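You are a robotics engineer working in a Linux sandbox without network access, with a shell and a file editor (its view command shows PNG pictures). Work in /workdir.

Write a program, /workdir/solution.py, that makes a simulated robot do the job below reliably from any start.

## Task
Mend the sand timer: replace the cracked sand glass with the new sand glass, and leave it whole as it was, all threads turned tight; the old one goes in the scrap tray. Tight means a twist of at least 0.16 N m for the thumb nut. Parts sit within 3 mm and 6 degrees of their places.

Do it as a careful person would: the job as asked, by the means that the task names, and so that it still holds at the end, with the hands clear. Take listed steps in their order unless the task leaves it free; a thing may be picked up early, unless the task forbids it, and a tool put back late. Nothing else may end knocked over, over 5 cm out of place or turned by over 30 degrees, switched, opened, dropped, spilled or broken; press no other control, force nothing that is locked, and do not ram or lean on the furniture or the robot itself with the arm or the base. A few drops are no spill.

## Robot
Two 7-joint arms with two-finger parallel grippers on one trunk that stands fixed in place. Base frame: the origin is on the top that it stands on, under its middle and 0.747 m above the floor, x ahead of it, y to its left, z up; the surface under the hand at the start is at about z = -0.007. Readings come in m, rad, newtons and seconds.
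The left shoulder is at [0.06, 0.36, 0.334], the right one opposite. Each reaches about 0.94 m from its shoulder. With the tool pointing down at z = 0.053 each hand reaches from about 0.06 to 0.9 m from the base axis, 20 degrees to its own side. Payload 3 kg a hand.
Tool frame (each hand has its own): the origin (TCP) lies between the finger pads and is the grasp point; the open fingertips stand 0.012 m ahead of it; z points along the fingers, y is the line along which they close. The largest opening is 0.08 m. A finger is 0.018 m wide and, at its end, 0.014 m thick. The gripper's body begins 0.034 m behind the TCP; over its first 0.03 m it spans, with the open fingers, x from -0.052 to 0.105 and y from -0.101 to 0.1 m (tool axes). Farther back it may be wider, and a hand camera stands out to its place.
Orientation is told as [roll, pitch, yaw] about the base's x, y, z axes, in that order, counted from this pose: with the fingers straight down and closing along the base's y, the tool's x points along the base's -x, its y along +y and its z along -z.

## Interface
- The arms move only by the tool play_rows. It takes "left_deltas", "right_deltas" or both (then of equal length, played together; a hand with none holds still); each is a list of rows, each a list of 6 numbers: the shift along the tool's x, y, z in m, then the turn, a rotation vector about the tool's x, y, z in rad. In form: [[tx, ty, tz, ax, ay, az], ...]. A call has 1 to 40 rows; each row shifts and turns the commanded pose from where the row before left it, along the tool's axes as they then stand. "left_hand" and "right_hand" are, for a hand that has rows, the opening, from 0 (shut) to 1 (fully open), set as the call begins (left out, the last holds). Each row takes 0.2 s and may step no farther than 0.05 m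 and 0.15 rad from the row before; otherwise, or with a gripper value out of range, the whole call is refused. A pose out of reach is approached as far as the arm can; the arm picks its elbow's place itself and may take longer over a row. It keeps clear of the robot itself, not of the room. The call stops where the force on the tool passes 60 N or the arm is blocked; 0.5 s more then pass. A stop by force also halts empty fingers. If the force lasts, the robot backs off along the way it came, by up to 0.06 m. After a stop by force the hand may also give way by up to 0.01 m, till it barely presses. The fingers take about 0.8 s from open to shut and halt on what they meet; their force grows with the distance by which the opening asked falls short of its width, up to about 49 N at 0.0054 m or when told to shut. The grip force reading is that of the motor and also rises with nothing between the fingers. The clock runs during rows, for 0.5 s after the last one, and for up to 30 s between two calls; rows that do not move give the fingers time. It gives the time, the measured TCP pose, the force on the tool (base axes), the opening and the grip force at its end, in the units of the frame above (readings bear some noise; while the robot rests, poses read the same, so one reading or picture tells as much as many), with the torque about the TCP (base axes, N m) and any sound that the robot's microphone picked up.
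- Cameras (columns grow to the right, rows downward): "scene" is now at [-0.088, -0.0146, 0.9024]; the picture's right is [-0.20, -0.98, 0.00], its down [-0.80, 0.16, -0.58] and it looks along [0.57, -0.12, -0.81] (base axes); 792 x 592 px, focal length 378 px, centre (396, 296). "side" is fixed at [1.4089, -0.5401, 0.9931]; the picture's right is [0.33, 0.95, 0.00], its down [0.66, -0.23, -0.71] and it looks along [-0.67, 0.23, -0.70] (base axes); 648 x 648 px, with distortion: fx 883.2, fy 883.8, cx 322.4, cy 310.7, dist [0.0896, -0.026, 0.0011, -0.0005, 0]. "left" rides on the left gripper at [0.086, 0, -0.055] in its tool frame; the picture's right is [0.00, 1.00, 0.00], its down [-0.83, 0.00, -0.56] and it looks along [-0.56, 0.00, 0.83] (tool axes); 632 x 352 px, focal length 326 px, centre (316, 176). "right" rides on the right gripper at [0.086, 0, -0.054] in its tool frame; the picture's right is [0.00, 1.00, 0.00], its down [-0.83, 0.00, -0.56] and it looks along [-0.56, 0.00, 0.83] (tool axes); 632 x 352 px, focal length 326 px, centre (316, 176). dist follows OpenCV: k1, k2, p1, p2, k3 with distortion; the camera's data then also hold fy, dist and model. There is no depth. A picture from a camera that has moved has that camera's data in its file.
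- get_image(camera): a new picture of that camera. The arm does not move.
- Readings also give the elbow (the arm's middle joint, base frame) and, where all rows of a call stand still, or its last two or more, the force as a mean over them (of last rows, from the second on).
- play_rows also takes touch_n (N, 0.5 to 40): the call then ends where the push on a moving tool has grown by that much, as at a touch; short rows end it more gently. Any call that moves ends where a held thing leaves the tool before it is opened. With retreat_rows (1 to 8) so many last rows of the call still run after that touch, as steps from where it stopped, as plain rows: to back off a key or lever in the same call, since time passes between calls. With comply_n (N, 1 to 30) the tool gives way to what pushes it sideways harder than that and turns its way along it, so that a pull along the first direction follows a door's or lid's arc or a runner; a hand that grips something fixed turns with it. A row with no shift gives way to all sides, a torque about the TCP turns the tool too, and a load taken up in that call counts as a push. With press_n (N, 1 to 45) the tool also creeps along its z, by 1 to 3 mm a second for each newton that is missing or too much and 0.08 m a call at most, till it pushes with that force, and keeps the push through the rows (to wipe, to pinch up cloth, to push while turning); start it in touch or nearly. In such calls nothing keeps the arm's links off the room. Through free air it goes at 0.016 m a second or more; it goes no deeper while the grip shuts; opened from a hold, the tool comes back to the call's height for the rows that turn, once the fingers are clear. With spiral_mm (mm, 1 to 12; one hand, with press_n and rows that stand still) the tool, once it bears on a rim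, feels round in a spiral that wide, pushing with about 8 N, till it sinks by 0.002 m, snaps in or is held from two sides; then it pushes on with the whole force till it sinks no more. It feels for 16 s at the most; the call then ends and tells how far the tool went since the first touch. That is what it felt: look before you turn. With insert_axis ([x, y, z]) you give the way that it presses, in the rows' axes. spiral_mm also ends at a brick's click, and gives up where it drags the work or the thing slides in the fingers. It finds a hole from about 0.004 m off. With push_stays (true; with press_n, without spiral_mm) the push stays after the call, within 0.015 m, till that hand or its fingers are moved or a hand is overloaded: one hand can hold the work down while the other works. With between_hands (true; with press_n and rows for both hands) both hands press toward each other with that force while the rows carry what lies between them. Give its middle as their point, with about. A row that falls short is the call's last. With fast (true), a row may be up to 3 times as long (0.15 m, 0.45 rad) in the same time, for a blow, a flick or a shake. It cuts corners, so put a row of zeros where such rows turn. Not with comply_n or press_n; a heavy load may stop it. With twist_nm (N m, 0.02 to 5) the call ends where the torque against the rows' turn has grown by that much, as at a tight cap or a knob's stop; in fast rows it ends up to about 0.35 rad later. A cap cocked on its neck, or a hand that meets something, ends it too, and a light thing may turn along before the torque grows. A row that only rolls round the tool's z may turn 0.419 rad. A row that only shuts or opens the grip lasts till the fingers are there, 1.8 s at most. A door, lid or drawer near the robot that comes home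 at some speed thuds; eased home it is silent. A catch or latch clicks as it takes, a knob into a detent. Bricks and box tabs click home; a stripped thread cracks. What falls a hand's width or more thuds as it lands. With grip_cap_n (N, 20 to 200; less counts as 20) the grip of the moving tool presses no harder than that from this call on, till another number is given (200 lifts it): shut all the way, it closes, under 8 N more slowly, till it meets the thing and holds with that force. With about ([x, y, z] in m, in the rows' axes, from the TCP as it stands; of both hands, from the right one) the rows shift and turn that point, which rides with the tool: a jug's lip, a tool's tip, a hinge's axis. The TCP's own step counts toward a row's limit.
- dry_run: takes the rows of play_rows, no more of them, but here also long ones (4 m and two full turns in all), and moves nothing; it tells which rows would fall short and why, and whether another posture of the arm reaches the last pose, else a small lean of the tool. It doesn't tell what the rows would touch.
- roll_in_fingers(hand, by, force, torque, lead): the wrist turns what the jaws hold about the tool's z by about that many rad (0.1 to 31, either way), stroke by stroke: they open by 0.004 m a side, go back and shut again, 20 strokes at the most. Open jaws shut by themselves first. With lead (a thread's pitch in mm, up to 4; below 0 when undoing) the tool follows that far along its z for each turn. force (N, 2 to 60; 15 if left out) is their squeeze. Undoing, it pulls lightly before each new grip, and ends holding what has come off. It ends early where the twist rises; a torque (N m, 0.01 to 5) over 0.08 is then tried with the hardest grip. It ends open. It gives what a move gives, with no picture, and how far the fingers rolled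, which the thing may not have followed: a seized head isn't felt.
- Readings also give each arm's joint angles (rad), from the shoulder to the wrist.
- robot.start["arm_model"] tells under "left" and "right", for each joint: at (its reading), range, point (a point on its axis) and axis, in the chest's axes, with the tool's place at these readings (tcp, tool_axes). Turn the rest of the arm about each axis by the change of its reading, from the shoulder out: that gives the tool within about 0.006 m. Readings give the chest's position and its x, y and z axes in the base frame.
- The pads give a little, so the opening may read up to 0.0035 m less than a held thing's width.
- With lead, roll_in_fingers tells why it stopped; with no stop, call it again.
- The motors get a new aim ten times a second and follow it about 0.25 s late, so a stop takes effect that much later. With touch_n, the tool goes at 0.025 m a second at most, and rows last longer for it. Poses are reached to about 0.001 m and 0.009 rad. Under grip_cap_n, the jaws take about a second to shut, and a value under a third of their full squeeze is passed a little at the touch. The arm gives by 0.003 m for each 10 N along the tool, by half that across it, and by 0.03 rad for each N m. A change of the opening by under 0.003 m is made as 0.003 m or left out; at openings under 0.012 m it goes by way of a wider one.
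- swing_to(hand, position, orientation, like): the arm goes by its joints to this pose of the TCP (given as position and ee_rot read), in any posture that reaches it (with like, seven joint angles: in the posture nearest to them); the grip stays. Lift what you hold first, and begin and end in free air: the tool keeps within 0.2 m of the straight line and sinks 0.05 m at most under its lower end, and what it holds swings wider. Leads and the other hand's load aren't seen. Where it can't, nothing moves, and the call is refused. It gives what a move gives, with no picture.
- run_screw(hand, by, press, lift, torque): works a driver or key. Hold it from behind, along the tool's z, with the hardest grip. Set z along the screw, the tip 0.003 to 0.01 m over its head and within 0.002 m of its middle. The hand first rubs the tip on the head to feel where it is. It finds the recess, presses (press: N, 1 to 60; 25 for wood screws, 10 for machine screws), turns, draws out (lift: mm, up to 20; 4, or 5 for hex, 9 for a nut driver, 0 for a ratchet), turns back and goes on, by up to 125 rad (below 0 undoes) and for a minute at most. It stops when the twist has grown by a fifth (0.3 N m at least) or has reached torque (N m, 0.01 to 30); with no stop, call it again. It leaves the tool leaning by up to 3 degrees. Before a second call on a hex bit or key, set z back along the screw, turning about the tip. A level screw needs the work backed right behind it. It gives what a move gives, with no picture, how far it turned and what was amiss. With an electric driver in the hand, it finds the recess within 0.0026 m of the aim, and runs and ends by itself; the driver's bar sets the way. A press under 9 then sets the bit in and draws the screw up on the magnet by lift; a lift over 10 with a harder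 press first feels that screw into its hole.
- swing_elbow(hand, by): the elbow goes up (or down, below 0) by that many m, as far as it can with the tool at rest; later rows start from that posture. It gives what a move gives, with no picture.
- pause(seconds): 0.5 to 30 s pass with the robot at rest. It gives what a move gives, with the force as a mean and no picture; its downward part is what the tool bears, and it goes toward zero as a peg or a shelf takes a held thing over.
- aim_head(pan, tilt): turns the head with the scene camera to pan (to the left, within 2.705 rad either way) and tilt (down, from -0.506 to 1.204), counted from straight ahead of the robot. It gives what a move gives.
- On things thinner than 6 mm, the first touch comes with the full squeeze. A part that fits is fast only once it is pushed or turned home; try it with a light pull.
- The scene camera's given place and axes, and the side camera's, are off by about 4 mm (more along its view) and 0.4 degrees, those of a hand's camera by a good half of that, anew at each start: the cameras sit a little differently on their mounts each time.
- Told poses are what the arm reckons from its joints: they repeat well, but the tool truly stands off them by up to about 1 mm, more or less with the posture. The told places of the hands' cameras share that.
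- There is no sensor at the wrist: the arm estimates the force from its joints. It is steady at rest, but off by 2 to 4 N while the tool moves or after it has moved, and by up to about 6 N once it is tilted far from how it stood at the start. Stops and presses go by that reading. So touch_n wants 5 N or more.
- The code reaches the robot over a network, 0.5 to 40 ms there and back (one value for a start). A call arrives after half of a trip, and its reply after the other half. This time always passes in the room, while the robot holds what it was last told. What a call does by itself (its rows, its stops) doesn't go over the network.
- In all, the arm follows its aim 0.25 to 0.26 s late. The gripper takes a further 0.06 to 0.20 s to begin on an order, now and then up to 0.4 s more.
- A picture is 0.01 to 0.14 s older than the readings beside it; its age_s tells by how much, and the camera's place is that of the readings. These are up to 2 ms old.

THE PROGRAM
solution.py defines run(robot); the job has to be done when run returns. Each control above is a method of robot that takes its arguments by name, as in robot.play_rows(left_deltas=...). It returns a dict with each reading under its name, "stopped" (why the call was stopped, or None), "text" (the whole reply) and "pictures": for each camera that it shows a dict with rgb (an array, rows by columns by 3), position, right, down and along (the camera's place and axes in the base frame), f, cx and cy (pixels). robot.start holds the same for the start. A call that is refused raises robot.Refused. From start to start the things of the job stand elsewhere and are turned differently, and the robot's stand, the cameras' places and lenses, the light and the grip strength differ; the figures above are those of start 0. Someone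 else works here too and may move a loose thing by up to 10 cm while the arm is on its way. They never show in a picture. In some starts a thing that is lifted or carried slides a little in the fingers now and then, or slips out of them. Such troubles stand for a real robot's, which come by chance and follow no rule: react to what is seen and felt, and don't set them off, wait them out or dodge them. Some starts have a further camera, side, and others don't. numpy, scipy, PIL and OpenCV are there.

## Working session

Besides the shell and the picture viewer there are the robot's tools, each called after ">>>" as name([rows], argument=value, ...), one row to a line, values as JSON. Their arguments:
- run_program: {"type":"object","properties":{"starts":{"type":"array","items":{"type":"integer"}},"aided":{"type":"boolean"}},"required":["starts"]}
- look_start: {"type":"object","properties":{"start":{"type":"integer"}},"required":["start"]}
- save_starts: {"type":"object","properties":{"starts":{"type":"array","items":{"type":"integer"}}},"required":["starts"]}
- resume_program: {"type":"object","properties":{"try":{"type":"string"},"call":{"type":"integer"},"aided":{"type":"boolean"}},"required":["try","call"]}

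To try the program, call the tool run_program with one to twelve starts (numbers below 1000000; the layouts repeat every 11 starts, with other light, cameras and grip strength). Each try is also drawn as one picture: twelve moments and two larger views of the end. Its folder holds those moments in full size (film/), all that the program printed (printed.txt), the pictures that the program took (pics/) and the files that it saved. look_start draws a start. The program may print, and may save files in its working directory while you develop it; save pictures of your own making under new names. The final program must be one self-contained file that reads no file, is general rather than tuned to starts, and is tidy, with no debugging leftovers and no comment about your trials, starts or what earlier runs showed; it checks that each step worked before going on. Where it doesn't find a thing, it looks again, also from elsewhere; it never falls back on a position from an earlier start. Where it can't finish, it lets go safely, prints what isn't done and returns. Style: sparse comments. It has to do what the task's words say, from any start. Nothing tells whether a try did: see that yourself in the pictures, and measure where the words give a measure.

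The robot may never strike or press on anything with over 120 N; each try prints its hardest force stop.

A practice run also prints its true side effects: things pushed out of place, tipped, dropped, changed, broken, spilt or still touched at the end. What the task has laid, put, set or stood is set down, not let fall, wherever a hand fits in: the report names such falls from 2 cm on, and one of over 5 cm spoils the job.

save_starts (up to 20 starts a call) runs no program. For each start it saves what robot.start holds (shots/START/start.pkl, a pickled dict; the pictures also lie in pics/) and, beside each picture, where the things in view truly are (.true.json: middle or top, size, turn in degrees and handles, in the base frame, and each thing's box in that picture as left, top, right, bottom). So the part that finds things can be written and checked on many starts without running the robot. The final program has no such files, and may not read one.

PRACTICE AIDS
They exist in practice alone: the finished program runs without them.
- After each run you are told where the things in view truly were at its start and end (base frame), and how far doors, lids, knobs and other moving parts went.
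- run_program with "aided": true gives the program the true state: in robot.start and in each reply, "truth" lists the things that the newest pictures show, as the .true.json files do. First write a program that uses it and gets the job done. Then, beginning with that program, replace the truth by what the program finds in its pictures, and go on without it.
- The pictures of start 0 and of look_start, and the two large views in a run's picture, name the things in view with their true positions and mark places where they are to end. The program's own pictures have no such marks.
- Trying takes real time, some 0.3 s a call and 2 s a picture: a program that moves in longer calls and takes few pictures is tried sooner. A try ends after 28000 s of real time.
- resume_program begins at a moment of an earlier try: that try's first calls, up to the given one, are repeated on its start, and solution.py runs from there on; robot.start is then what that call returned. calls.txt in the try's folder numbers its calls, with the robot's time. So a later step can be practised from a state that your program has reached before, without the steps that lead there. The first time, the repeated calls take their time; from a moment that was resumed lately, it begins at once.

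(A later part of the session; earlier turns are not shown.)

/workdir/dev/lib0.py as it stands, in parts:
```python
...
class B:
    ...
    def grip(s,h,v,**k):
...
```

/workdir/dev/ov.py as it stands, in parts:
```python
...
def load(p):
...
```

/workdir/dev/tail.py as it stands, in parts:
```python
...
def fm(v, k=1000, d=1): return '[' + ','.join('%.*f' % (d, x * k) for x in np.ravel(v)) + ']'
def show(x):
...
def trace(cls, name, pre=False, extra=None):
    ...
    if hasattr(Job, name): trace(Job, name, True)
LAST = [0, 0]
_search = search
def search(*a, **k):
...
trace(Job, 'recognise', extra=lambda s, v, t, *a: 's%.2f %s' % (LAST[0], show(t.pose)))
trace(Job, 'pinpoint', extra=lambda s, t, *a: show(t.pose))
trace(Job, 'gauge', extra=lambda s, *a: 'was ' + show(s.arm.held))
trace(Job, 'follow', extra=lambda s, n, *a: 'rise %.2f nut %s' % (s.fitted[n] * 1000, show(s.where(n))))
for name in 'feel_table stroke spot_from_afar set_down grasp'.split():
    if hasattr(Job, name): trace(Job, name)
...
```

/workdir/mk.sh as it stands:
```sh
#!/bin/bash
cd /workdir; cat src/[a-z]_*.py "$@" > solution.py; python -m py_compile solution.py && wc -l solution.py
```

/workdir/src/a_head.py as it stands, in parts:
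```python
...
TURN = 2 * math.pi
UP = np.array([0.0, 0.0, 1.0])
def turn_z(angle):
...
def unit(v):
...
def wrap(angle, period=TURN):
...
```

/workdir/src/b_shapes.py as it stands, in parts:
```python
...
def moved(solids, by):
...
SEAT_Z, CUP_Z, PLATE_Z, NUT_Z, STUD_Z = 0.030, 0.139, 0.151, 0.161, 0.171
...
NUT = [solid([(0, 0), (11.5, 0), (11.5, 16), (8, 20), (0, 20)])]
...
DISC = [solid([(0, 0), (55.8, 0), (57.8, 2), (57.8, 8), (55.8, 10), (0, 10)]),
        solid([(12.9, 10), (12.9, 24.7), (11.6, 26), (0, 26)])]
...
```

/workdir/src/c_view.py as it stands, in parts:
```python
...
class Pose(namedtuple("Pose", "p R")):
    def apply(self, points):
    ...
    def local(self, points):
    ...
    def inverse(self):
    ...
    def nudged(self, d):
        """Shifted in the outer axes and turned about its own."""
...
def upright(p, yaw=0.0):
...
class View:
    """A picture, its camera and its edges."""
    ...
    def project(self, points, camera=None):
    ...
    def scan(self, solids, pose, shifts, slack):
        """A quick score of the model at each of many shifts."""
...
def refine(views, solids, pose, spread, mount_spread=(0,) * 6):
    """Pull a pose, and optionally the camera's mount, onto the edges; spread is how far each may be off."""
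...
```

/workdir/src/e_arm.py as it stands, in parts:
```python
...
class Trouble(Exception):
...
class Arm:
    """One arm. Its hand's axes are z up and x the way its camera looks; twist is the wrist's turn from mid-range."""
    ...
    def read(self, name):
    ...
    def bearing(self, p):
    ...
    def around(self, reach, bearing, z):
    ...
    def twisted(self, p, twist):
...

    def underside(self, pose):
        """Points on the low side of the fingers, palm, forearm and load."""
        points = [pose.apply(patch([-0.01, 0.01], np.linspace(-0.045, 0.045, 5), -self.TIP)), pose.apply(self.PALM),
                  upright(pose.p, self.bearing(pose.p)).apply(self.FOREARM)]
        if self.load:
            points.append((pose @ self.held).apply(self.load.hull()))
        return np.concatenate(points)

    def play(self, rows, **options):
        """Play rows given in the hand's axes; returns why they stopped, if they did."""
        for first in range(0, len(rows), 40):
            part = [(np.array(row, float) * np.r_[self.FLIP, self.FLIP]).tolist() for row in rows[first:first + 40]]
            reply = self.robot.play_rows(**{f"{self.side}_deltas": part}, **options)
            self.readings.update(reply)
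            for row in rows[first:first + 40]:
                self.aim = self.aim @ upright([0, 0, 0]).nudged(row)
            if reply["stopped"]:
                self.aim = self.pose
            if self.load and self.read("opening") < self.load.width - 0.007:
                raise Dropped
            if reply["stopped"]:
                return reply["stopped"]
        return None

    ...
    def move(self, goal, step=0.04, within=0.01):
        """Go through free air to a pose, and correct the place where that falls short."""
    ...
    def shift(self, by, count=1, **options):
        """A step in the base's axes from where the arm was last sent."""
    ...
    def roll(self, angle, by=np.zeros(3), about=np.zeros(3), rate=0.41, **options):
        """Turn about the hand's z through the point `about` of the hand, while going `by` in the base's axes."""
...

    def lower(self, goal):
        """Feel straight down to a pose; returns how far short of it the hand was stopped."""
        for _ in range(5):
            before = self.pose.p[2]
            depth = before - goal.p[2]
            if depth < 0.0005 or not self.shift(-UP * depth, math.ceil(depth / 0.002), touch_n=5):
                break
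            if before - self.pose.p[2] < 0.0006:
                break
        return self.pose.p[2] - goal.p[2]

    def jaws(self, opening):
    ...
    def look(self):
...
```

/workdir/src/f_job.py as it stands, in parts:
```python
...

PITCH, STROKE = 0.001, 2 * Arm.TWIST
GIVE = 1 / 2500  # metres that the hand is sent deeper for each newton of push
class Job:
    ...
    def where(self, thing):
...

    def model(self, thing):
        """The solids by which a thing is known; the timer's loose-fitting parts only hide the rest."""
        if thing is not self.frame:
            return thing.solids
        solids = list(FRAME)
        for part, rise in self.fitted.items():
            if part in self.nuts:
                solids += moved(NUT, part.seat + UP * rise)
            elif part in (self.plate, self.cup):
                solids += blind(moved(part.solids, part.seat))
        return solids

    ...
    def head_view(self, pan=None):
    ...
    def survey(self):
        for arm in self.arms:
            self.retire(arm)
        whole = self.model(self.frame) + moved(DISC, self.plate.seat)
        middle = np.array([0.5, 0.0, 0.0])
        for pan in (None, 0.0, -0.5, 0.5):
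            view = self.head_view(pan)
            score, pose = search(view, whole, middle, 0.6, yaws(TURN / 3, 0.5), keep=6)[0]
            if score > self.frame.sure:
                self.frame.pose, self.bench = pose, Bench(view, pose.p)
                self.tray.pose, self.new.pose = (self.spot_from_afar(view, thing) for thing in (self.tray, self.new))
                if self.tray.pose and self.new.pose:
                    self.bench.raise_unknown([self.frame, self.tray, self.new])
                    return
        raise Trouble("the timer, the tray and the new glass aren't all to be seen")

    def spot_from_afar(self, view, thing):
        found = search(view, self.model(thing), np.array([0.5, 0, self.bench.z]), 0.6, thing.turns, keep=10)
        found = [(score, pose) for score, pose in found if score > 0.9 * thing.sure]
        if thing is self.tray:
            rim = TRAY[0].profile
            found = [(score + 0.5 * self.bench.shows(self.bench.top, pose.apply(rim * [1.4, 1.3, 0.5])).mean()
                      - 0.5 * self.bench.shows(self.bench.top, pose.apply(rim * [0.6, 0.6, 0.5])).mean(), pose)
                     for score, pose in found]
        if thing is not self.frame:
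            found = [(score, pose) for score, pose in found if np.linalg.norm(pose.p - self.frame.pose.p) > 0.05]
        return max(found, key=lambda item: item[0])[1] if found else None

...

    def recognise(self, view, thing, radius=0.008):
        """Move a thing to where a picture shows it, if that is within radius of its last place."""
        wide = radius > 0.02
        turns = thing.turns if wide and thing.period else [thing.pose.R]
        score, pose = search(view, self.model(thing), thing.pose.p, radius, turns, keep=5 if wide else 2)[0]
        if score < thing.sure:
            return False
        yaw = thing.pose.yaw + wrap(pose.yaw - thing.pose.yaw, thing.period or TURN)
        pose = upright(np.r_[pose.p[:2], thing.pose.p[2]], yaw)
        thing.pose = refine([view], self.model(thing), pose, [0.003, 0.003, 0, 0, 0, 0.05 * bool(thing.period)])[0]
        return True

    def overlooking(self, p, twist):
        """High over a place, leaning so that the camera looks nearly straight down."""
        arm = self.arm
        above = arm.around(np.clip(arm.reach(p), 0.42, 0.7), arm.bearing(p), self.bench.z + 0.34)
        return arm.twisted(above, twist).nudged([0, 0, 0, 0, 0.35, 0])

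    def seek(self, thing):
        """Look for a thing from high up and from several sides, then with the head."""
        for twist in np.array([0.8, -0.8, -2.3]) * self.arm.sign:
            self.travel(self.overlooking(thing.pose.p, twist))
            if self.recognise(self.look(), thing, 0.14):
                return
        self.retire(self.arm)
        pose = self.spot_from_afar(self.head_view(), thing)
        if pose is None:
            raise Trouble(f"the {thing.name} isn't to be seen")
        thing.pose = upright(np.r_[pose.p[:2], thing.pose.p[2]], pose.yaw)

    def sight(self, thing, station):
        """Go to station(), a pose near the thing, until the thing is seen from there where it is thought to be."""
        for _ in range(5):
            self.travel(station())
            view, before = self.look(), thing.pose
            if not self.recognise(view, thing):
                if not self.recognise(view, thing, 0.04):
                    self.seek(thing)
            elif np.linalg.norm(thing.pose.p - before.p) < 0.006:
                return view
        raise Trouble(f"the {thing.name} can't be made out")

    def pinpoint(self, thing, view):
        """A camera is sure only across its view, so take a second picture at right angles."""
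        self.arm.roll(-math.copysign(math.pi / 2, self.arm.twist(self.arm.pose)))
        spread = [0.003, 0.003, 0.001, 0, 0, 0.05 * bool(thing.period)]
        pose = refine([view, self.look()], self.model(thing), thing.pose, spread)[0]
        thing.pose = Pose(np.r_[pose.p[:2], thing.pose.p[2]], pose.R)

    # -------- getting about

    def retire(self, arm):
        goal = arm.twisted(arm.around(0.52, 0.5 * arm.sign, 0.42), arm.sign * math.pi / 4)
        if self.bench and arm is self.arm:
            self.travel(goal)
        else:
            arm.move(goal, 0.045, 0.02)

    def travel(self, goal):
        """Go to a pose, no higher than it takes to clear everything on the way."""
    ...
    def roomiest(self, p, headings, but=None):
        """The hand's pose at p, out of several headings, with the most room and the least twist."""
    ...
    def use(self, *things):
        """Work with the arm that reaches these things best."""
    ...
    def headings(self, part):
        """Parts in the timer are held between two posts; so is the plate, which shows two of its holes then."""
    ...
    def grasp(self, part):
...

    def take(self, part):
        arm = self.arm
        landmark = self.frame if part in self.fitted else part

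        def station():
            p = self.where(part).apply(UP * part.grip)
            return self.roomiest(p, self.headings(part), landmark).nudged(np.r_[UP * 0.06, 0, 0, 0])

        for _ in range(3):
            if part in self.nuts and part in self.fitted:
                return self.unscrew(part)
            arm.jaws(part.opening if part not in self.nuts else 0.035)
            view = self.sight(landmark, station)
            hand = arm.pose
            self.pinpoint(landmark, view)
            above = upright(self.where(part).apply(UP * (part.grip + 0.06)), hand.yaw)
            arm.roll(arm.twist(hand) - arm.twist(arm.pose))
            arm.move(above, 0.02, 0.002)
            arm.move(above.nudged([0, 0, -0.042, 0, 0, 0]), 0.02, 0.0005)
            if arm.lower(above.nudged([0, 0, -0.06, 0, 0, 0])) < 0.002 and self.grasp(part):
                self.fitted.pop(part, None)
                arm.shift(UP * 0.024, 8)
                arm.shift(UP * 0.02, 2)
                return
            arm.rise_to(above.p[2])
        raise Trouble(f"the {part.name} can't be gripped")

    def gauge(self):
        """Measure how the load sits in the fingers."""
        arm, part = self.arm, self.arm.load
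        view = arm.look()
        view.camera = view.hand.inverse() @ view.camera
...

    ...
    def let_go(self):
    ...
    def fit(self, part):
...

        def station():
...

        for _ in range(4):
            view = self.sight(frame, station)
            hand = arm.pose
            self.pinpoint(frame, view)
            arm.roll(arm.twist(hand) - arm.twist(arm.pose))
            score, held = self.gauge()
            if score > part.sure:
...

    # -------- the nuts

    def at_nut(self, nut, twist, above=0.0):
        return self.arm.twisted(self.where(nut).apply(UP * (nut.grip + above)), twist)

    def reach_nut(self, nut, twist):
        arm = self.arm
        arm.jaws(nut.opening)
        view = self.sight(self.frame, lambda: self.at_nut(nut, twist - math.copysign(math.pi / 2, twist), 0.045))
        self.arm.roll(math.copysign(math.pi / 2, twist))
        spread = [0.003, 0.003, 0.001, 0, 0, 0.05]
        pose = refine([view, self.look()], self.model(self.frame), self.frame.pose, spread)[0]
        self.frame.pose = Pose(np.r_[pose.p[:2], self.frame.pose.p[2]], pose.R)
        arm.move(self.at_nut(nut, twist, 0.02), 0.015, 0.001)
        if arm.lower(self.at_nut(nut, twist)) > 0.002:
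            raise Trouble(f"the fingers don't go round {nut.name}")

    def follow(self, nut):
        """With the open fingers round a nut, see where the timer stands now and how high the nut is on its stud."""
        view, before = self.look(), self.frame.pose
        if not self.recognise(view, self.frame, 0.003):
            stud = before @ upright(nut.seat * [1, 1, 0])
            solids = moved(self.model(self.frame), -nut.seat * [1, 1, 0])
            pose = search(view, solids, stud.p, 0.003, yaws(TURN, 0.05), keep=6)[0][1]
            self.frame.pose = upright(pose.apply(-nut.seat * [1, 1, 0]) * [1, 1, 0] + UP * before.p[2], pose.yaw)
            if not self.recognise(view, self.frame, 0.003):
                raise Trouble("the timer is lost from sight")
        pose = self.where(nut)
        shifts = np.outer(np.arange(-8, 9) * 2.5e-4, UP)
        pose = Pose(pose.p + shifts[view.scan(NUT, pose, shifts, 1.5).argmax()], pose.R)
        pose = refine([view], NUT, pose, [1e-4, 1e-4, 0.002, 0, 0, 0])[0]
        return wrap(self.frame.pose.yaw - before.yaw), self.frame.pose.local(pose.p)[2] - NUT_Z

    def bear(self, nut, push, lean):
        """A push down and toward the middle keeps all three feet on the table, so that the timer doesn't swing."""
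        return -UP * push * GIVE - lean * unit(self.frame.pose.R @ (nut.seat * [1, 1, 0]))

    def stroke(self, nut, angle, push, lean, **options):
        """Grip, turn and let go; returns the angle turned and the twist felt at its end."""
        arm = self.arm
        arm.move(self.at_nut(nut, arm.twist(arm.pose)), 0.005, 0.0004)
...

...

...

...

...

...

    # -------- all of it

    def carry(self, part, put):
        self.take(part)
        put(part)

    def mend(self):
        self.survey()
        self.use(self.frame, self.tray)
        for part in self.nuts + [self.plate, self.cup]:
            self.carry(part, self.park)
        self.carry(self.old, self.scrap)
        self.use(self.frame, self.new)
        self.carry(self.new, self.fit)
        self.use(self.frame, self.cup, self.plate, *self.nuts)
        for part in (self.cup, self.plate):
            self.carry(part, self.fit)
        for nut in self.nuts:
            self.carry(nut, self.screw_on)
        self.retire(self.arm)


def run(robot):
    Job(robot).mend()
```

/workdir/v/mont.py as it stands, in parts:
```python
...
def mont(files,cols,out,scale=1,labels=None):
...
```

```bash
cd /workdir && grep '^#' runs/016_start3/log.txt | cut -c1-1500
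```

```text
# retired tw-45 elbow fwd 40 side -12 z 658 [-0.19,-0.14,-0.29,2.00,-0.04,1.28,0.03]
# r0.42 z0.34 tw-0 elbow fwd -45 side 3 z 657 [0.28,-0.39,0.02,2.46,0.01,1.07,-0.79]
#  tw69 elbow fwd -45 side -21 z 657 [0.47,-0.40,-0.16,2.46,-0.07,1.07,-1.93]
#  tw135 elbow fwd -44 side -44 z 655 [0.65,-0.42,-0.33,2.46,-0.15,1.08,-3.02]
#  tw-0 elbow fwd -45 side 3 z 658 [0.28,-0.39,0.02,2.46,0.01,1.07,-0.79]
#  tw-69 elbow fwd -44 side 26 z 657 [0.09,-0.40,0.20,2.46,0.09,1.07,0.35]
#  tw-135 elbow fwd -42 side 50 z 654 [-0.10,-0.42,0.37,2.46,0.16,1.08,1.44]
#  tw135 elbow fwd -43 side -45 z 655 [0.66,-0.42,-0.33,2.46,-0.15,1.08,-3.02]
#  tw-135 elbow fwd -44 side 50 z 654 [-0.09,-0.42,0.36,2.46,0.17,1.08,1.44]
#  tw135 elbow fwd -44 side -45 z 654 [0.66,-0.42,-0.33,2.46,-0.15,1.08,-3.01]
#  tw-135 elbow fwd -43 side 50 z 654 [-0.09,-0.42,0.36,2.46,0.16,1.08,1.44]
#  tw0 elbow fwd -45 side 1 z 658 [0.29,-0.39,0.01,2.46,0.01,1.07,-0.79]
# r0.42 z0.18 tw-0 elbow fwd 47 side -0 z 657 [0.29,-0.11,0.01,2.65,0.01,0.60,-0.79]
#  tw69 elbow fwd 48 side -2 z 657 [0.37,-0.11,-0.07,2.65,-0.01,0.60,-1.98]
#  tw135 elbow fwd 47 side -5 z 657 [0.44,-0.11,-0.15,2.65,-0.03,0.60,-3.12]
#  tw-0 elbow fwd 47 side 1 z 657 [0.28,-0.11,0.02,2.65,0.01,0.60,-0.79]
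#  tw-69 elbow fwd 47 side 4 z 657 [0.19,-0.11,0.11,2.65,0.02,0.59,0.40]
#  tw-135 elbow fwd 48 side 7 z 657 [0.11,-0.11,0.20,2.65,0.04,0.60,1.55]
#  tw135 elbow fwd 47 side -4 z 657 [0.42,-0.11,-0.12,2.66,-0.02,0.59,-3.13]
#  tw-135 elbow fwd 48 side 8 z 657 [0.08,-0.11,0.22,2.65,0.04,0.60,1.54]
#  tw135 elbow fwd 47 side -3 z 657 [0.40,-0.11,-0.10,2.65,-0.03,0.60,-3.12]
#  tw-135 elbow fwd 48 side 8 z 657 [0.07,-0.11,0.23,2.65,0.05,0.59,1.53]
#  tw-0 elbow fwd 48 side 3 z 657 [0.24,-0.11,0.07,2.65,0.01,0.60,-0.79]
# r0.55 z0.18 tw-0 elbow fwd 150 side -4 z 624 [0.23,0.22,0.07,2.21,-0.02,0.71,-0.77]
#  tw69 elbow fwd 150 side -10 z 624 [0.15,0.22,0.15,2.21,-0.06,0.71,-1.94]
#  tw135 elbow fwd 150 side -20 z 624 [0.01,0.23,0.29,2.21,-0.11,0.71,-3.07]
#  tw0 elbow fwd 150 side -3 z 625 [0.25,0.22,0.05,2.22,-0.01,0.70,-0.78]
#  tw-69 elbow fwd 150 side 5 z 624 [0.37,0.22,-0.07,2.21,0.03,0.71,0.40]
#  tw-135 elbow fwd 150 side 17 z 624 [0.55,0.23,-0.25,2.21,0.09,0.71,1.51]
#  tw135 elbow fwd 150 side -21 z 623 [-0.01,0.23,0.31,2.21,-0.11,0.71,-3.06]
#  tw-135 elbow fwd 150 side 16 z 624 [0.54,0.23,-0.24,2.21,0.08,0.71,1.52]
#  tw135 elbow fwd 149 side -19 z 624 [0.02,0.23,0.28,2.21,-0.10,0.71,-3.08]
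#  tw-135 elbow fwd 149 side 14 z 624 [0.50,0.23,-0.20,2.21,0.07,0.71,1.53]
#  tw0 elbow fwd 150 side -0 z 624 [0.29,0.22,0.01,2.21,-0.00,0.71,-0.79]
# up tw-0 elbow fwd 149 side -1 z 624 [0.29,0.22,0.01,2.21,-0.00,0.71,-0.78]
# {'at': [0.18675, 0.01972, 0.0843, 1.99561, -0.00157, 1.12644, 0.2707], 'range': [[-2.86234, 2.86234], [-1.72788, 1.72788], [-2.86234, 2.86234], [0.10472, 3.03687], [-2.86234, 2.86234], [-0.57596, 3.12414], [-3.64774, 2.07694]], 'point': [[0.06, -0.36, 0.0], [0.06, -0.36, 0.0], [0.0661, -0.3588, 0.316], [0.1456, -0.3368, 0.3144], [0.5138, -0.2343, 0.2237], [0.5138, -0.2343, 0.2237], [0.5985, -0.2107, 0.1167]], 'axis': [[0.0, 0.0, 1.0], [-0.1857, 0.9826, 0.0], [0.0194, 0.0037, 0.9998], [-0.2676, 0.9635, 0.0017], [0.8697, 0.2423, -0.4299], [-0.2683, 0.9633, 0.0003], [-0.0001, 0.0002, -1.0]], 'slides': [False, False, False, False, False, False, False], 'tcp': [0.5985, -0.2107, 0.0167], 'tool_axes': [[-1.0, -0.0009, 0.0001], [-0.0009, 1.0, 0.0002], [-0.0001, 0.0002, -1.0]]}
```

```bash
cd /workdir && grep -l "leant\|something" runs/*/log.txt runs/*/calls.txt; grep -h "^ *\. .*\(leant\|something\)" runs/*/log.txt | cut -c1-330; cat > /tmp/a.py <<'EOF'
exec(open('/workdir/dev/vis.py').read())
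ims=[]
for s in (0,1,5,8):
    st=pickle.load(open(f'/workdir/shots/{s}/start.pkl','rb'))
    v=View(st['pictures']['scene']); print(s,np.round(st['right_joint angles'],2),np.round(st['right_position'],3),np.round(st['left_position'],3))
    X,Y=np.meshgrid(np.arange(0.95,-0.25,-0.003),np.arange(0.55,-0.85,-0.003),indexing='ij')
    uv=v.project(np.stack([X,Y,0*X-0.005],-1)).astype(np.float32)
    im=cv2.remap(v.rgb[:,:,::-1],uv[...,0],uv[...,1],cv2.INTER_LINEAR).copy()
    for r in (0.1,0.2): cv2.circle(im,(int((0.55+0.36)/0.003),int((0.95-0.06)/0.003)),int(r/0.003),(0,0,255),1)
    ims.append(im)
mont(ims,2,'/tmp/m.png')
EOF
python /tmp/a.py
```

```text
runs/008_start3/log.txt
runs/010_start0/log.txt
runs/013_start0/log.txt
runs/015_start5/log.txt
  . 4 t17 r 15 [-134.7,228.5,-0.1] -1.79 > p [425.3,-396.5,421.2] [-0.3,0.3,40.3] F [0.5,-0.1,0.1] T [0.09,0.05,-0.19] o80.0 g0 the right forearm leant on something, up to 20 N stopped in row 14 (right hand): the arm was blocked; the commanded pose is now the measured one
 . 17 t50 r 22 [2.8,17.3,2.3] -2.84 > p [431.8,-220.8,340.4] [0.2,2.0,170.3] F [1.8,0.9,0.5] T [-0.11,-0.17,-0.04] o80.0 g0 the right forearm leant on something, up to 36 N stopped in row 21 (right hand): the arm was blocked; the commanded pose is now the measured one
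0 [-0.17 -0.59 -0.06  2.45 -0.03  1.28 -0.21] [ 0.422 -0.45   0.403] [ 0.576 -0.001  0.409]
1 [-0.02  0.24  0.02  1.63 -0.01  1.27  0.  ] [ 0.694 -0.36   0.379] [ 0.55  -0.034  0.379]
5 [-0.19 -0.39 -0.03  2.26 -0.01  1.27 -0.22] [ 0.484 -0.457  0.415] [ 0.484 -0.024  0.414]
8 [-0.18 -0.52 -0.02  2.47 -0.01  1.19 -0.19] [ 0.442 -0.439  0.376] [0.603 0.002 0.426]
```

View /tmp/m.png

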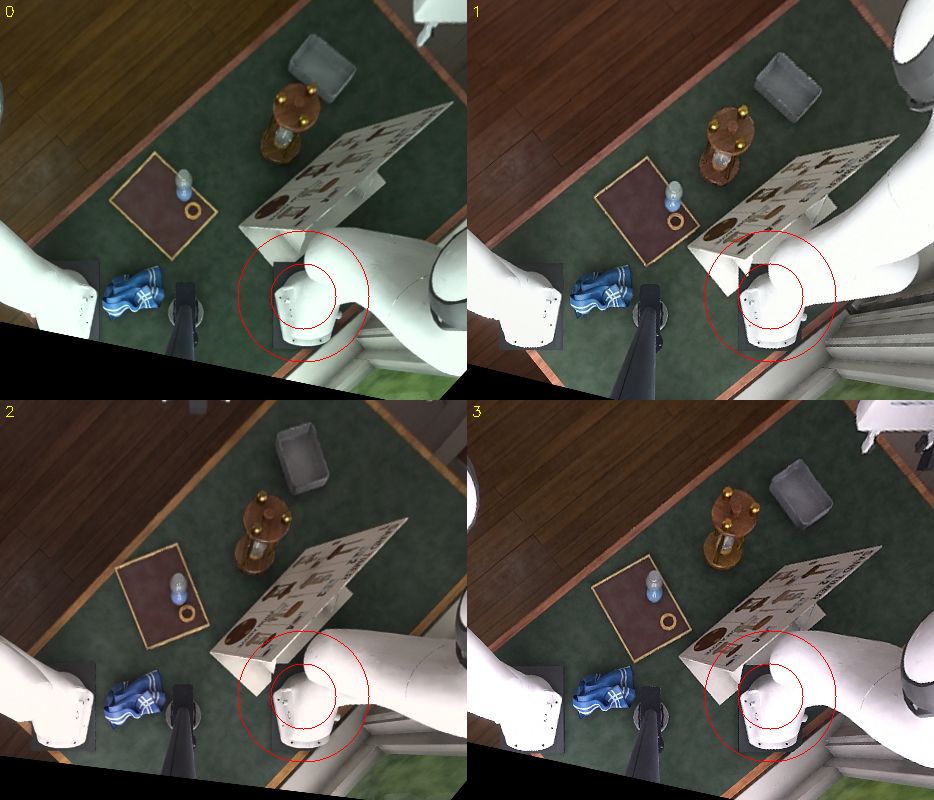

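```bash
cd /workdir && for s in 0 1 2 4 6 8 9; do echo s$s; grep '^ *#' runs/015_start$s/log.txt | awk 'NR%2==0' | cut -c1-260; done
```

```text
s0
# 1 g49 T0 -0.21 P14 F4.5 slid1 t0 dz-0.3 | 46/-1/-0.12 18/-2/-0.09 2/-2/-0.07 -6/-3/0.07 -10/-8/0.10 -10/-17/-0.02 -9/-26/-0.12 -9/-34/-0.16 -9/-54/-0.24 -10/-54/-0.21 -10/-54/-0.22 | P17 F-0.5 slid-15 t0 dz-0.4
s1
# 1 g37 T0 -0.02 P14 F7.4 slid1 t0 dz0.0 | 47/0/0.03 18/0/-0.09 2/0/0.02 -5/-1/0.11 -11/-3/0.19 -11/-11/0.13 -12/-19/0.18 -11/-28/0.12 -11/-48/-0.02 -11/-48/0.03 -11/-48/-0.10 | P9 F0.9 slid-11 t0 dz-1.7
# 2 g37 T0 -0.06 P18 F9.1 slid5 t0 dz-2.5 | 46/0/-0.03 17/0/-0.03 0/0/-0.15 -7/0/0.05 -7/0/-0.16 -9/0/0.01 -13/-4/0.06 -13/-12/-0.16 -13/-32/0.07 -13/-32/0.09 -13/-32/0.05 | P16 F0.3 slid-0 t0 dz-2.6
# 3 g37 T0 -0.15 P1 F2.7 slid7 t0 dz-5.0 | 18/0/-0.05 8/-18/-0.08 -6/-21/-0.08 -8/-28/-0.11 -8/-36/-0.09 -9/-44/-0.13 -9/-52/0.00 -9/-61/-0.06 -9/-81/0.00 -9/-81/-0.07 -9/-81/0.00 | P0 F-2.6 slid-32 t0 dz-5.2
s2
# 1 g49 T0 -0.01 P22 F12.3 slid1 t1 dz0.6 | 45/-1/0.01 16/-2/-0.01 0/-3/0.04 -7/-4/0.11 -12/-8/0.31 -15/-13/0.28 -18/-19/0.11 -18/-27/0.14 -18/-47/0.04 -18/-48/-0.09 -18/-48/-0.09 | P14 F-3.0 slid-6 t1 dz-0.3
# 2 g49 T0 -0.05 P34 F17.9 slid2 t1 dz1.6 | 43/0/-0.01 14/0/0.02 -1/-2/0.13 -6/-2/0.20 -14/-2/0.42 -21/-3/0.44 -21/-11/0.39 -21/-20/0.04 -21/-40/0.23 -21/-41/-0.05 -21/-41/0.02 | P20 F-1.1 slid0 t0 dz-1.1
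s4
# 1 g63 T0 0.02 P14 F5.6 slid0 t0 dz-0.1 | 47/-1/0.00 18/-1/-0.06 1/-1/-0.02 -6/-2/0.19 -8/-9/0.07 -8/-18/0.16 -8/-26/0.05 -8/-35/0.11 -8/-55/0.19 -8/-55/0.08 -8/-55/-0.04 | P15 F0.7 slid-17 t0 dz-0.4
# 2 g63 T0 0.00 P22 F9.5 slid3 t0 dz-0.2 | 48/-1/-0.05 19/-1/0.05 3/-1/0.11 -2/-3/0.10 -5/-3/0.06 -10/-5/0.23 -10/-13/0.38 -9/-22/0.12 -9/-42/0.11 -9/-42/0.14 -9/-42/0.02 | P18 F0.6 slid-5 t0 dz-1.5
# 3 g63 T0 0.05 P35 F8.3 slid10 t0 dz-0.1 | 59/0/-0.04 31/0/0.03 13/0/-0.03 5/0/-0.04 -4/0/0.11 -11/0/0.32 -15/-4/0.36 -16/-12/0.13 -16/-32/0.15 -16/-32/0.01 -15/-33/-0.05 | P30 F-1.6 slid5 t0 dz-1.1
s6
# 1 g58 T0 -0.01 P14 F3.6 slid1 t0 dz-0.1 | 46/0/-0.05 18/-1/0.06 1/-1/0.07 -7/-1/0.16 -9/-8/0.01 -8/-17/0.01 -9/-25/0.11 -9/-33/0.28 -8/-54/0.15 -9/-54/0.00 -9/-54/-0.01 | P13 F-2.2 slid-16 t0 dz-0.3
# 2 g58 T0 0.04 P23 F3.2 slid5 t0 dz0.1 | 47/0/0.06 19/0/-0.05 2/0/0.03 -6/0/0.13 -9/-4/0.22 -11/-9/0.12 -11/-18/0.16 -11/-26/0.23 -11/-45/0.16 -12/-45/0.14 -12/-45/0.12 | P21 F-1.0 slid-7 t0 dz-0.8
# 3 g58 T0 -0.03 P39 F11.6 slid10 t0 dz-0.1 | 63/0/-0.23 34/0/-0.05 17/0/0.05 9/0/-0.06 0/0/0.03 -8/0/0.17 -16/0/0.34 -16/-9/0.31 -16/-29/0.19 -15/-30/-0.02 -15/-30/-0.04 | P32 F0.9 slid7 t0 dz-1.2
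s8
# 1 g42 T0 0.07 P13 F5.4 slid0 t0 dz0.0 | 46/0/0.04 17/0/0.14 0/0/0.11 -6/-2/0.26 -6/-10/0.08 -7/-18/0.16 -7/-27/0.17 -7/-35/0.20 -7/-55/0.21 -7/-55/0.12 -7/-55/0.16 | P14 F1.0 slid-17 t0 dz-0.5
# 2 g42 T0 0.05 P20 F6.4 slid3 t0 dz0.0 | 47/-1/0.01 19/-1/0.10 2/-1/0.06 -5/-3/0.09 -8/-8/0.14 -8/-16/0.15 -8/-24/0.25 -8/-33/0.05 -8/-53/0.18 -8/-53/0.09 -8/-53/0.04 | P18 F1.6 slid-11 t0 dz-0.4
s9
# 1 g51 T0 0.05 P12 F5.0 slid1 t0 dz-0.2 | 45/0/0.04 17/0/0.02 0/0/0.09 -6/-1/0.22 -13/-1/0.40 -13/-9/0.18 -13/-18/0.06 -13/-26/0.09 -13/-46/-0.01 -13/-46/0.00 -13/-46/0.04 | P14 F-2.4 slid-11 t0 dz-0.6
# 2 g51 T0 0.01 P18 F5.9 slid2 t0 dz-0.3 | 46/-1/0.02 17/-1/0.04 1/-2/0.03 -6/-3/0.17 -10/-7/0.38 -11/-15/0.07 -11/-24/0.10 -12/-31/0.34 -11/-52/0.23 -12/-52/0.01 -12/-52/-0.02 | P18 F-1.8 slid-11 t0 dz-0.5
```

```bash
cd /workdir && cp -r src dev/src_v1 && python - <<'EOF'
import re
p='/workdir/src/e_arm.py'; s=open(p).read()
s=s.replace('''            if self.load and self.read("opening") < self.load.width - 0.007:
                raise Dropped
''','''            if self.load and (self.read("opening") < self.load.width - 0.007 or "left the tool" in str(reply["stopped"])):
                raise Dropped
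''')
s=s.replace('''    def underside(self, pose):''','''    def aside(self, pose):
        """A quarter turn of the wrist, if possible the way that draws the elbow toward the robot's middle."""
        return self.sign * math.copysign(math.pi / 2, 0.9 - self.sign * self.twist(pose))

    def underside(self, pose):''')
s=s.replace('''    def lower(self, goal):''','''    def wind(self, twist):
        self.roll(twist - self.twist(self.aim))

    def ease(self, **options):
        """Stop pushing on whatever holds the hand."""
        self.play([np.r_[(self.pose.p - self.aim.p) @ self.aim.R, 0, 0, 0]], **options)

    def lower(self, goal):''')
open(p,'w').write(s)

p='/workdir/src/f_job.py'; s=open(p).read()
head=s[:s.index('    # -------- the nuts')]
head=head.replace('''PITCH, STROKE = 0.001, 2 * Arm.TWIST''','''PITCH, THREAD, STROKE = 0.001, 0.0061, 2 * Arm.TWIST
FLAT = np.array([1.0, 1.0, 0.0])''')
head=head.replace('''    def model(self, thing):
        """The solids by which a thing is known; the timer's loose-fitting parts only hide the rest."""''','''    def model(self, thing, rough=False):
        """The solids by which a thing is known; the timer's loose-fitting parts only serve for a rough search."""''')
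head=head.replace('''            elif part in (self.plate, self.cup):''','''            elif part is self.plate and rough:
                solids += moved(DISC, part.seat)
            elif part in (self.plate, self.cup):''')
head=head.replace('''        whole = self.model(self.frame) + moved(DISC, self.plate.seat)
''','''        whole = self.model(self.frame, True)
''')
head=head.replace('''search(view, self.model(thing), np.array([0.5, 0, self.bench.z])''','''search(view, self.model(thing, True), np.array([0.5, 0, self.bench.z])''')
a=head.index('    def recognise'); b=head.index('    # -------- getting about')
head=head[:a]+'''    def recognise(self, view, thing, radius=0.008):
        """Move a thing to where a picture shows it, if that is within radius of its last place."""
        wide = radius > 0.02
        turns = thing.turns if wide and thing.period else [thing.pose.R]
        rises = (-0.008, 0.0, 0.008) if radius > 0.1 else (0.0,)
        score, pose = search(view, self.model(thing, wide), thing.pose.p, radius, turns, rises, 6 if wide else 2)[0]
        if score < thing.sure:
            return False
        yaw = thing.pose.yaw + wrap(pose.yaw - thing.pose.yaw, thing.period or TURN)
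        pose = upright(np.r_[pose.p[:2], thing.pose.p[2]], yaw)
        thing.pose = refine([view], self.model(thing, wide), pose, [0.003, 0.003, 0, 0, 0, 0.05 * bool(thing.period)])[0]
        return True

    def overlooking(self, p, twist, height=0.34):
        """High over a place, leaning so that the camera looks nearly straight down; the elbow stays in front."""
        arm = self.arm
        outward = 0.07 * math.cos(twist - arm.sign * math.pi / 4)
        reach = np.clip(arm.reach(p) + outward, 0.32 + 0.48 * height, 0.73) - outward
        return arm.twisted(arm.around(reach, arm.bearing(p), self.bench.z + height), twist).nudged([0, 0, 0, 0, 0.35, 0])

    def seek(self, thing):
        """Look for a thing from high up and from several sides, then with the head."""
        for twist in np.array([0.8, 2.3, -0.8]) * self.arm.sign:
            self.travel(self.overlooking(thing.pose.p, twist))
            if self.recognise(self.look(), thing, 0.14):
                return
        self.retire(self.arm)
        pose = self.spot_from_afar(self.head_view(), thing)
        if pose is None:
            raise Trouble(f"the {thing.name} isn't to be seen")
        thing.pose = upright(np.r_[pose.p[:2], thing.pose.p[2]], pose.yaw)

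    def sight(self, thing, station):
        """Go to station(), a pose near the thing, until the thing is seen from there where it is thought to be."""
        for _ in range(5):
            self.travel(station())
            view, before = self.look(), thing.pose
            if not self.recognise(view, thing):
                if not self.recognise(view, thing, 0.04):
                    self.seek(thing)
            elif np.linalg.norm(thing.pose.p - before.p) < 0.006:
                return view
        raise Trouble(f"the {thing.name} can't be made out")

    def pinpoint(self, thing, station):
        """Come to station() by way of a view at right angles, since a camera is sure only across its view."""
        arm, solids = self.arm, self.model(thing)
        for _ in range(3):
            first = self.sight(thing, lambda: station().nudged([0, 0, 0, 0, 0, arm.aside(station())]))
            self.travel(station())
            views, pose = [first, self.look()], thing.pose
            if thing is not self.frame:
                shifts = np.outer(np.arange(-14, 15) * 0.001, unit(first.camera.p - pose.apply(UP * thing.height / 2)))
                pose = Pose(pose.p + shifts[views[1].scan(solids, pose, shifts, 2.5).argmax()], pose.R)
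            pose = refine(views, solids, pose, [0.003, 0.003, 0.001, 0, 0, 0.05 * bool(thing.period)])[0]
            if min(view.score(solids, pose) for view in views) > 0.8 * thing.sure:
                level = abs(pose.p[2] - thing.pose.p[2]) < 0.002
                thing.pose = Pose(np.r_[pose.p[:2], thing.pose.p[2]], pose.R) if level else pose
                return views
            self.seek(thing)
        raise Trouble(f"the {thing.name} can't be made out")

'''+head[b:]
a=head.index('    def take(self'); b=head.index('    def gauge')
head=head[:a]+'''    def take(self, part):
        arm = self.arm
        if part in self.nuts and part in self.fitted:
            return self.unscrew(part)
        landmark = self.frame if part in self.fitted else part

        def station():
            p = self.where(part).apply(UP * part.grip)
            return self.roomiest(p, self.headings(part), landmark).nudged([0, 0, 0.06, 0, 0, 0])

        arm.jaws(max(part.opening, 0.035))
        self.pinpoint(landmark, station)
        hand = upright(self.where(part).apply(UP * part.grip), arm.aim.yaw)
        arm.move(hand.nudged([0, 0, 0.02, 0, 0, 0]), 0.02, 0.0007)
        if arm.lower(hand) > 0.002 or not self.grasp(part):
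            raise Trouble(f"the {part.name} can't be gripped")
        self.fitted.pop(part, None)
        arm.shift(UP * 0.024, 8)
        arm.shift(UP * 0.02, 2)

'''+head[b:]
a=head.index('        for _ in range(4):\n            view = self.sight(frame, station)'); b=head.index('            score, held = self.gauge()')
head=head[:a]+'''        for _ in range(4):
            self.pinpoint(frame, station)
            hand = arm.aim
'''+head[b:]
open(p,'w').write(head.rstrip('\n')+'\n')
open('/workdir/src/g_nuts.py','w').write('''
    # -------- the nuts

    def at_nut(self, nut, twist, above=0.0):
        return self.arm.twisted(self.where(nut).apply(UP * (nut.grip + above)), twist)

    def inward(self, nut):
        return -unit(self.frame.pose.R @ (nut.seat * FLAT))

    def nut_rise(self, nut, views):
        """How high a nut stands over its seat in two crossed views."""
        pose, shifts = self.where(nut), np.outer(np.arange(-16, 17) * 2.5e-4, UP)
        pose = Pose(pose.p + shifts[sum(view.scan(NUT, pose, shifts, 2.0) for view in views).argmax()], pose.R)
        pose = refine(views, NUT, pose, [5e-4, 5e-4, 0.002, 0, 0, 0])[0]
        if max(view.score(NUT, pose) for view in views) < 0.7 * nut.sure:
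            raise Trouble(f"{nut.name} isn't seen on its stud")
        return self.frame.pose.local(pose.p)[2] - NUT_Z

    def reach_nut(self, nut, twist):
        arm = self.arm
        arm.jaws(nut.opening)
        views = self.pinpoint(self.frame, lambda: self.at_nut(nut, twist, 0.045))
        rise = self.nut_rise(nut, views)
        if abs(rise - self.fitted[nut]) > 0.0008:
            self.fitted[nut] = max(rise, 0.0)
        arm.move(self.at_nut(nut, twist, 0.02), 0.015, 0.001)
        if arm.lower(self.at_nut(nut, twist)) > 0.002:
            raise Trouble(f"the fingers don't go round {nut.name}")

    def follow(self, nut, views):
        """Find the timer again round the nut that is between the fingers; returns how far it has swung."""
        before, axis = self.frame.pose, nut.seat * FLAT
        rough, fine = (moved(self.model(self.frame, flag), -axis) for flag in (True, False))
        stud = np.r_[self.arm.pose.p[:2], before.p[2]]
        for span in (0.7, math.pi):
            turns = [turn_z(before.yaw + a) for a in np.arange(-span, span, 0.05)]
            poses = [refine(views, rough, pose, [0.002, 0.002, 0.001, 0, 0, 0.05])[0]
                     for view in views for _, pose in search(view, rough, stud, 0.003, turns, keep=3)[:1]]
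            score, pose = max(((np.mean([v.score(rough, pose) for v in views]), pose) for pose in poses), key=lambda x: x[0])
            if score > self.frame.sure:
                pose = refine(views, fine, Pose(np.r_[pose.p[:2], stud[2]], pose.R), [0.001, 0.001, 0, 0, 0, 0.02])[0]
                self.frame.pose = pose @ upright(-axis)
                return wrap(pose.yaw - before.yaw)
        raise Trouble("the timer is lost from sight")

    def grip_nut(self, nut):
        """A light push down and toward the middle keeps all three feet on the table, so the timer doesn't swing."""
        arm = self.arm
        arm.move(upright(self.at_nut(nut, 0).p, arm.aim.yaw), 0.005)
        if abs(arm.jaws(0.0) - nut.width) > 0.004:
            raise Trouble(f"{nut.name} can't be gripped")
        arm.shift(0.0008 * self.inward(nut) - 4 * GIVE * UP)

    def turn_nut(self, nut, angle, **options):
        stopped = self.arm.roll(angle, UP * angle / TURN * PITCH, **options)
        if stopped:
            raise Trouble(f"{nut.name} doesn't turn: {stopped}")
        self.fitted[nut] = float(np.clip(self.fitted[nut] + angle / TURN * PITCH, 0, THREAD))

    def regrip(self, nut, twist):
        """Let a nut go and wind the wrist back; returns the timer's swing and the nut's height as they are seen."""
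        arm = self.arm
        arm.ease(**{f"{arm.side}_hand": nut.opening / arm.SPAN})
        views = [self.look()]
        arm.wind(twist)
        views.append(self.look())
        return self.follow(nut, views), self.nut_rise(nut, views)

    def unscrew(self, nut):
        arm = self.arm
        self.reach_nut(nut, -Arm.TWIST)
        left = THREAD - self.fitted[nut] + 0.6 * PITCH
        for _ in range(20):
            self.grip_nut(nut)
            self.turn_nut(nut, STROKE)
            swing, rise = self.regrip(nut, -Arm.TWIST)
            left = max(left - (STROKE - swing) / TURN * PITCH, THREAD - rise - 0.0008)
            if left < 0 and self.lift_nut(nut):
                return
        raise Trouble(f"{nut.name} doesn't come off")

    def lift_nut(self, nut):
        """Lift a nut a little, and on if the timer stays behind."""
        arm, before = self.arm, self.frame.pose
        arm.move(upright(self.at_nut(nut, 0).p, arm.aim.yaw), 0.005, 0.0007)
        if not self.grasp(nut):
            return False
        rise = self.fitted.pop(nut)
        arm.shift(UP * 0.008, 4)
        if self.recognise(self.look(), self.frame) and np.linalg.norm(self.frame.pose.p - before.p) < 0.003:
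            arm.shift(UP * 0.025, 3)
            return True
        arm.shift(-UP * 0.008, 4)
        self.let_go()
        self.frame.pose, self.fitted[nut] = before, rise
        return False

    def screw_on(self, nut):
        """Start a nut on its stud and run it down to just short of its seat."""
        arm, frame = self.arm, self.frame
        self.pinpoint(frame, lambda: arm.twisted(frame.pose.apply(nut.seat + UP * (0.035 + nut.grip)), Arm.TWIST))
        score, held = self.gauge()
        if score > nut.sure and np.linalg.norm(held.p - arm.held.p) > 0.001:
            arm.held = held
        hand = upright(frame.pose.apply(nut.seat + UP * THREAD), arm.aim.yaw + arm.held.yaw) @ arm.held.inverse()
        arm.move(hand.nudged([0, 0, 0.007, 0, 0, 0]), 0.01, 0.0005)
        if arm.lower(hand.nudged([0, 0, -0.003, 0, 0, 0])) > 0.0055:
            raise Trouble(f"{nut.name} doesn't go onto its stud")
        arm.shift(0.0006 * self.inward(nut) - 2 * GIVE * UP)
        self.fitted[nut], arm.load = THREAD, None
        self.turn_nut(nut, -STROKE, about=arm.held.p)
        for count in range(14):
            swing, rise = self.regrip(nut, Arm.TWIST)
            self.fitted[nut] -= swing / TURN * PITCH
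            if abs(rise - self.fitted[nut]) > 0.0008:
                self.fitted[nut] = rise
            if count > 3 and rise > THREAD - PITCH:
                break
            angle = min(STROKE, (self.fitted[nut] / PITCH - 0.15) * 12 // 1 * TURN / 12)
            if angle <= 0:
                return arm.shift(UP * 0.045, 3)
            self.grip_nut(nut)
            self.turn_nut(nut, -angle)
        raise Trouble(f"{nut.name} doesn't run down its thread")

    def seat_nut(self, nut):
        """Turn a nut on in small steps till the timer comes along; ends with the nut in the grip."""
        arm, step = self.arm, TURN / 24
        for _ in range(5):
            self.grip_nut(nut)
            while arm.twist(arm.aim) > 0.6 - Arm.TWIST:
                self.turn_nut(nut, -step, rate=0.14)
                if self.follow(nut, [self.look()]) < -0.4 * step:
                    return
            self.regrip(nut, Arm.TWIST)
        raise Trouble(f"{nut.name} doesn't reach its seat")

    def brace(self, nut, force, lean, tip=0.0):
        """Bear down on a gripped nut and toward the middle, which gives all the timer's feet a hold on the table."""
        arm = self.arm
        arm.ease()
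        idle = arm.read("ft_force")[2]
        arm.shift(-UP * 0.005)
        felt = np.clip(arm.read("ft_force")[2] - idle, 10, 18)
        arm.shift(-UP * 0.005 * (force / felt - 1))
        turn = np.cross(UP, self.inward(nut)) * tip
        arm.play([np.r_[lean * self.inward(nut) @ arm.aim.R, turn @ arm.aim.R] / 2] * 2 + [arm.STILL])

    def tighten(self, nut, share=0.45, lean=0.005, tip=0.0, run_up=0.75, through=0.49, rate=0.415, **options):
        """The timer is too light to bear the whole twist at rest, so the nut is turned home with a run-up."""
        arm = self.arm
        self.reach_nut(nut, Arm.TWIST - 0.6)
        self.seat_nut(nut)
        self.brace(nut, min(share * arm.read("gripper_force"), 50 * share), lean, tip)
        arm.roll(run_up, rate=0.2)
        arm.roll(-run_up - through, rate=rate, **options)
        arm.ease()
        arm.move(upright(arm.aim.p, arm.aim.yaw))
        gain = through + self.follow(nut, [self.look()])
        self.fitted[nut] = 0.0
        arm.jaws(nut.opening)
        arm.shift(UP * 0.045, 3)
        return gain
''')
open('/workdir/src/i_main.py','w').write('''
    # -------- all of it

    def back_off(self):
        arm = self.arm
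        arm.ease()
        if not arm.load and arm.read("gripper_force") > 5:
            arm.jaws(arm.read("opening") + 0.008)
        arm.shift(UP * 0.05, 6)

    def carry(self, part, put):
        self.take(part)
        put(part)

    def mend(self):
        self.survey()
        self.use(self.frame, self.tray)
        for part in self.nuts + [self.plate, self.cup]:
            self.carry(part, self.park)
        self.carry(self.old, self.scrap)
        self.use(self.frame, self.new)
        self.carry(self.new, self.fit)
        self.use(self.frame, self.cup, self.plate, *self.nuts)
        for part in (self.cup, self.plate):
            self.carry(part, self.fit)
        for nut in self.nuts:
            self.carry(nut, self.screw_on)
        for nut in self.nuts:
            self.tighten(nut)
        self.retire(self.arm)


def run(robot):
    Job(robot).mend()
''')
p='/workdir/dev/tail.py'; s=open(p).read()
s=s.replace("'feel_table stroke spot_from_afar set_down grasp'","'feel_table spot_from_afar set_down grasp nut_rise lift_nut'")
s=s.replace("extra=lambda s, n, *a: 'rise %.2f nut %s' % (s.fitted[n] * 1000, show(s.where(n))))","extra=lambda s, n, *a: 's%.2f rise %.2f nut %s %s' % (LAST[0], s.fitted[n] * 1000, show(s.where(n)), terr(s)))")
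s=s.replace("trace(Job, 'pinpoint', extra=lambda s, t, *a: show(t.pose))","trace(Job, 'pinpoint', extra=lambda s, t, *a: show(t.pose) + ' ' + terr(s, t))")
s=s.replace("LAST = [0, 0]",'''NAMES = {'timer': ('timer frame', 0.0853, 90), 'top plate': ('top plate', 0.013, 90), 'new glass': ('new sand glass', 0.058, 0), 'cracked glass': ('cracked sand glass', 0.058, 0), 'thumb nut': ('thumb nut', 0.01, 0)}
def true_of(job, thing, near=None):
    name, dz, dy = NAMES.get(thing.name.rstrip(' 123'), (thing.name, 0, 0))
    c = [t for t in job.robot.truth or [] if name in t['name'] and 'centre' in t]
    if not c: return None
    near = job.where(thing).p if near is None else near
    t = min(c, key=lambda t: np.linalg.norm(np.array(t['centre']) - near))
    return upright(np.array(t['centre']) - UP * dz, math.radians(t['yaw'] + dy)), t.get('tilt', 0)
def terr(job, thing=None, pose=None):
    thing = thing or job.frame; pose = pose or job.where(thing); t = true_of(job, thing, pose.p)
    return 'ERR%sy%.1f t%g' % (fm(pose.p - t[0].p), math.degrees(wrap(pose.yaw - t[0].yaw, thing.period or 1e-9)), t[1]) if t else ''
LAST = [0, 0]''')
s=s.replace("extra=lambda s, *a: 'was ' + show(s.arm.held))","extra=lambda s, *a: 'was ' + show(s.arm.held) + (lambda t: ' TRUE ' + fm(s.arm.pose.local(t[0].p)) + 't%g' % t[1] if t else '')(true_of(s, s.arm.load, s.arm.pose.p)))")
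open(p,'w').write(s)
EOF
cat > /tmp/m.py <<'EOF'
def main(job):
    job.survey(); job.use(job.frame, job.tray); arm=job.arm; spy=job.robot
    def rel(nut):
        f=true_of(job,job.frame)[0]; return math.degrees(wrap(true_of(job,nut)[0].yaw-f.yaw+math.pi/2)),f
    seat=Job.seat_nut; mem=[]
    def seat_nut(self,nut):
        self.arm.wind(0.9); self.grip_nut(nut); self.turn_nut(nut,0.7,rate=0.2); self.regrip(nut,1.6)
        seat(self,nut); mem[:]=rel(nut)
    Job.seat_nut=seat_nut
    home=job.frame.pose.p.copy(); todo=list(job.nuts)
    for k in (dict(),dict(tip=0.035,rate=0.15),dict(tip=0.035)):
        nut=min(todo,key=lambda n:np.linalg.norm(job.frame.pose.p+0.025*np.cross(job.inward(n),UP)-home*0.95)); todo.remove(nut)
        f0=rel(nut)[1]
        g=job.tighten(nut,**k); r,f=rel(nut)
        head=math.degrees(wrap(arm.aim.yaw-math.atan2(*job.inward(nut)[1::-1])))
        print('snug %.0f end %.0f gain %.1f swing %.0f moved %.0f head %.0f'%(mem[0],r,math.degrees(g),math.degrees(wrap(f.yaw-f0.yaw)),1000*np.linalg.norm(f.p-f0.p),head))
EOF
./mk.sh dev/tail.py /tmp/m.py
```

```text
1249 solution.py
```

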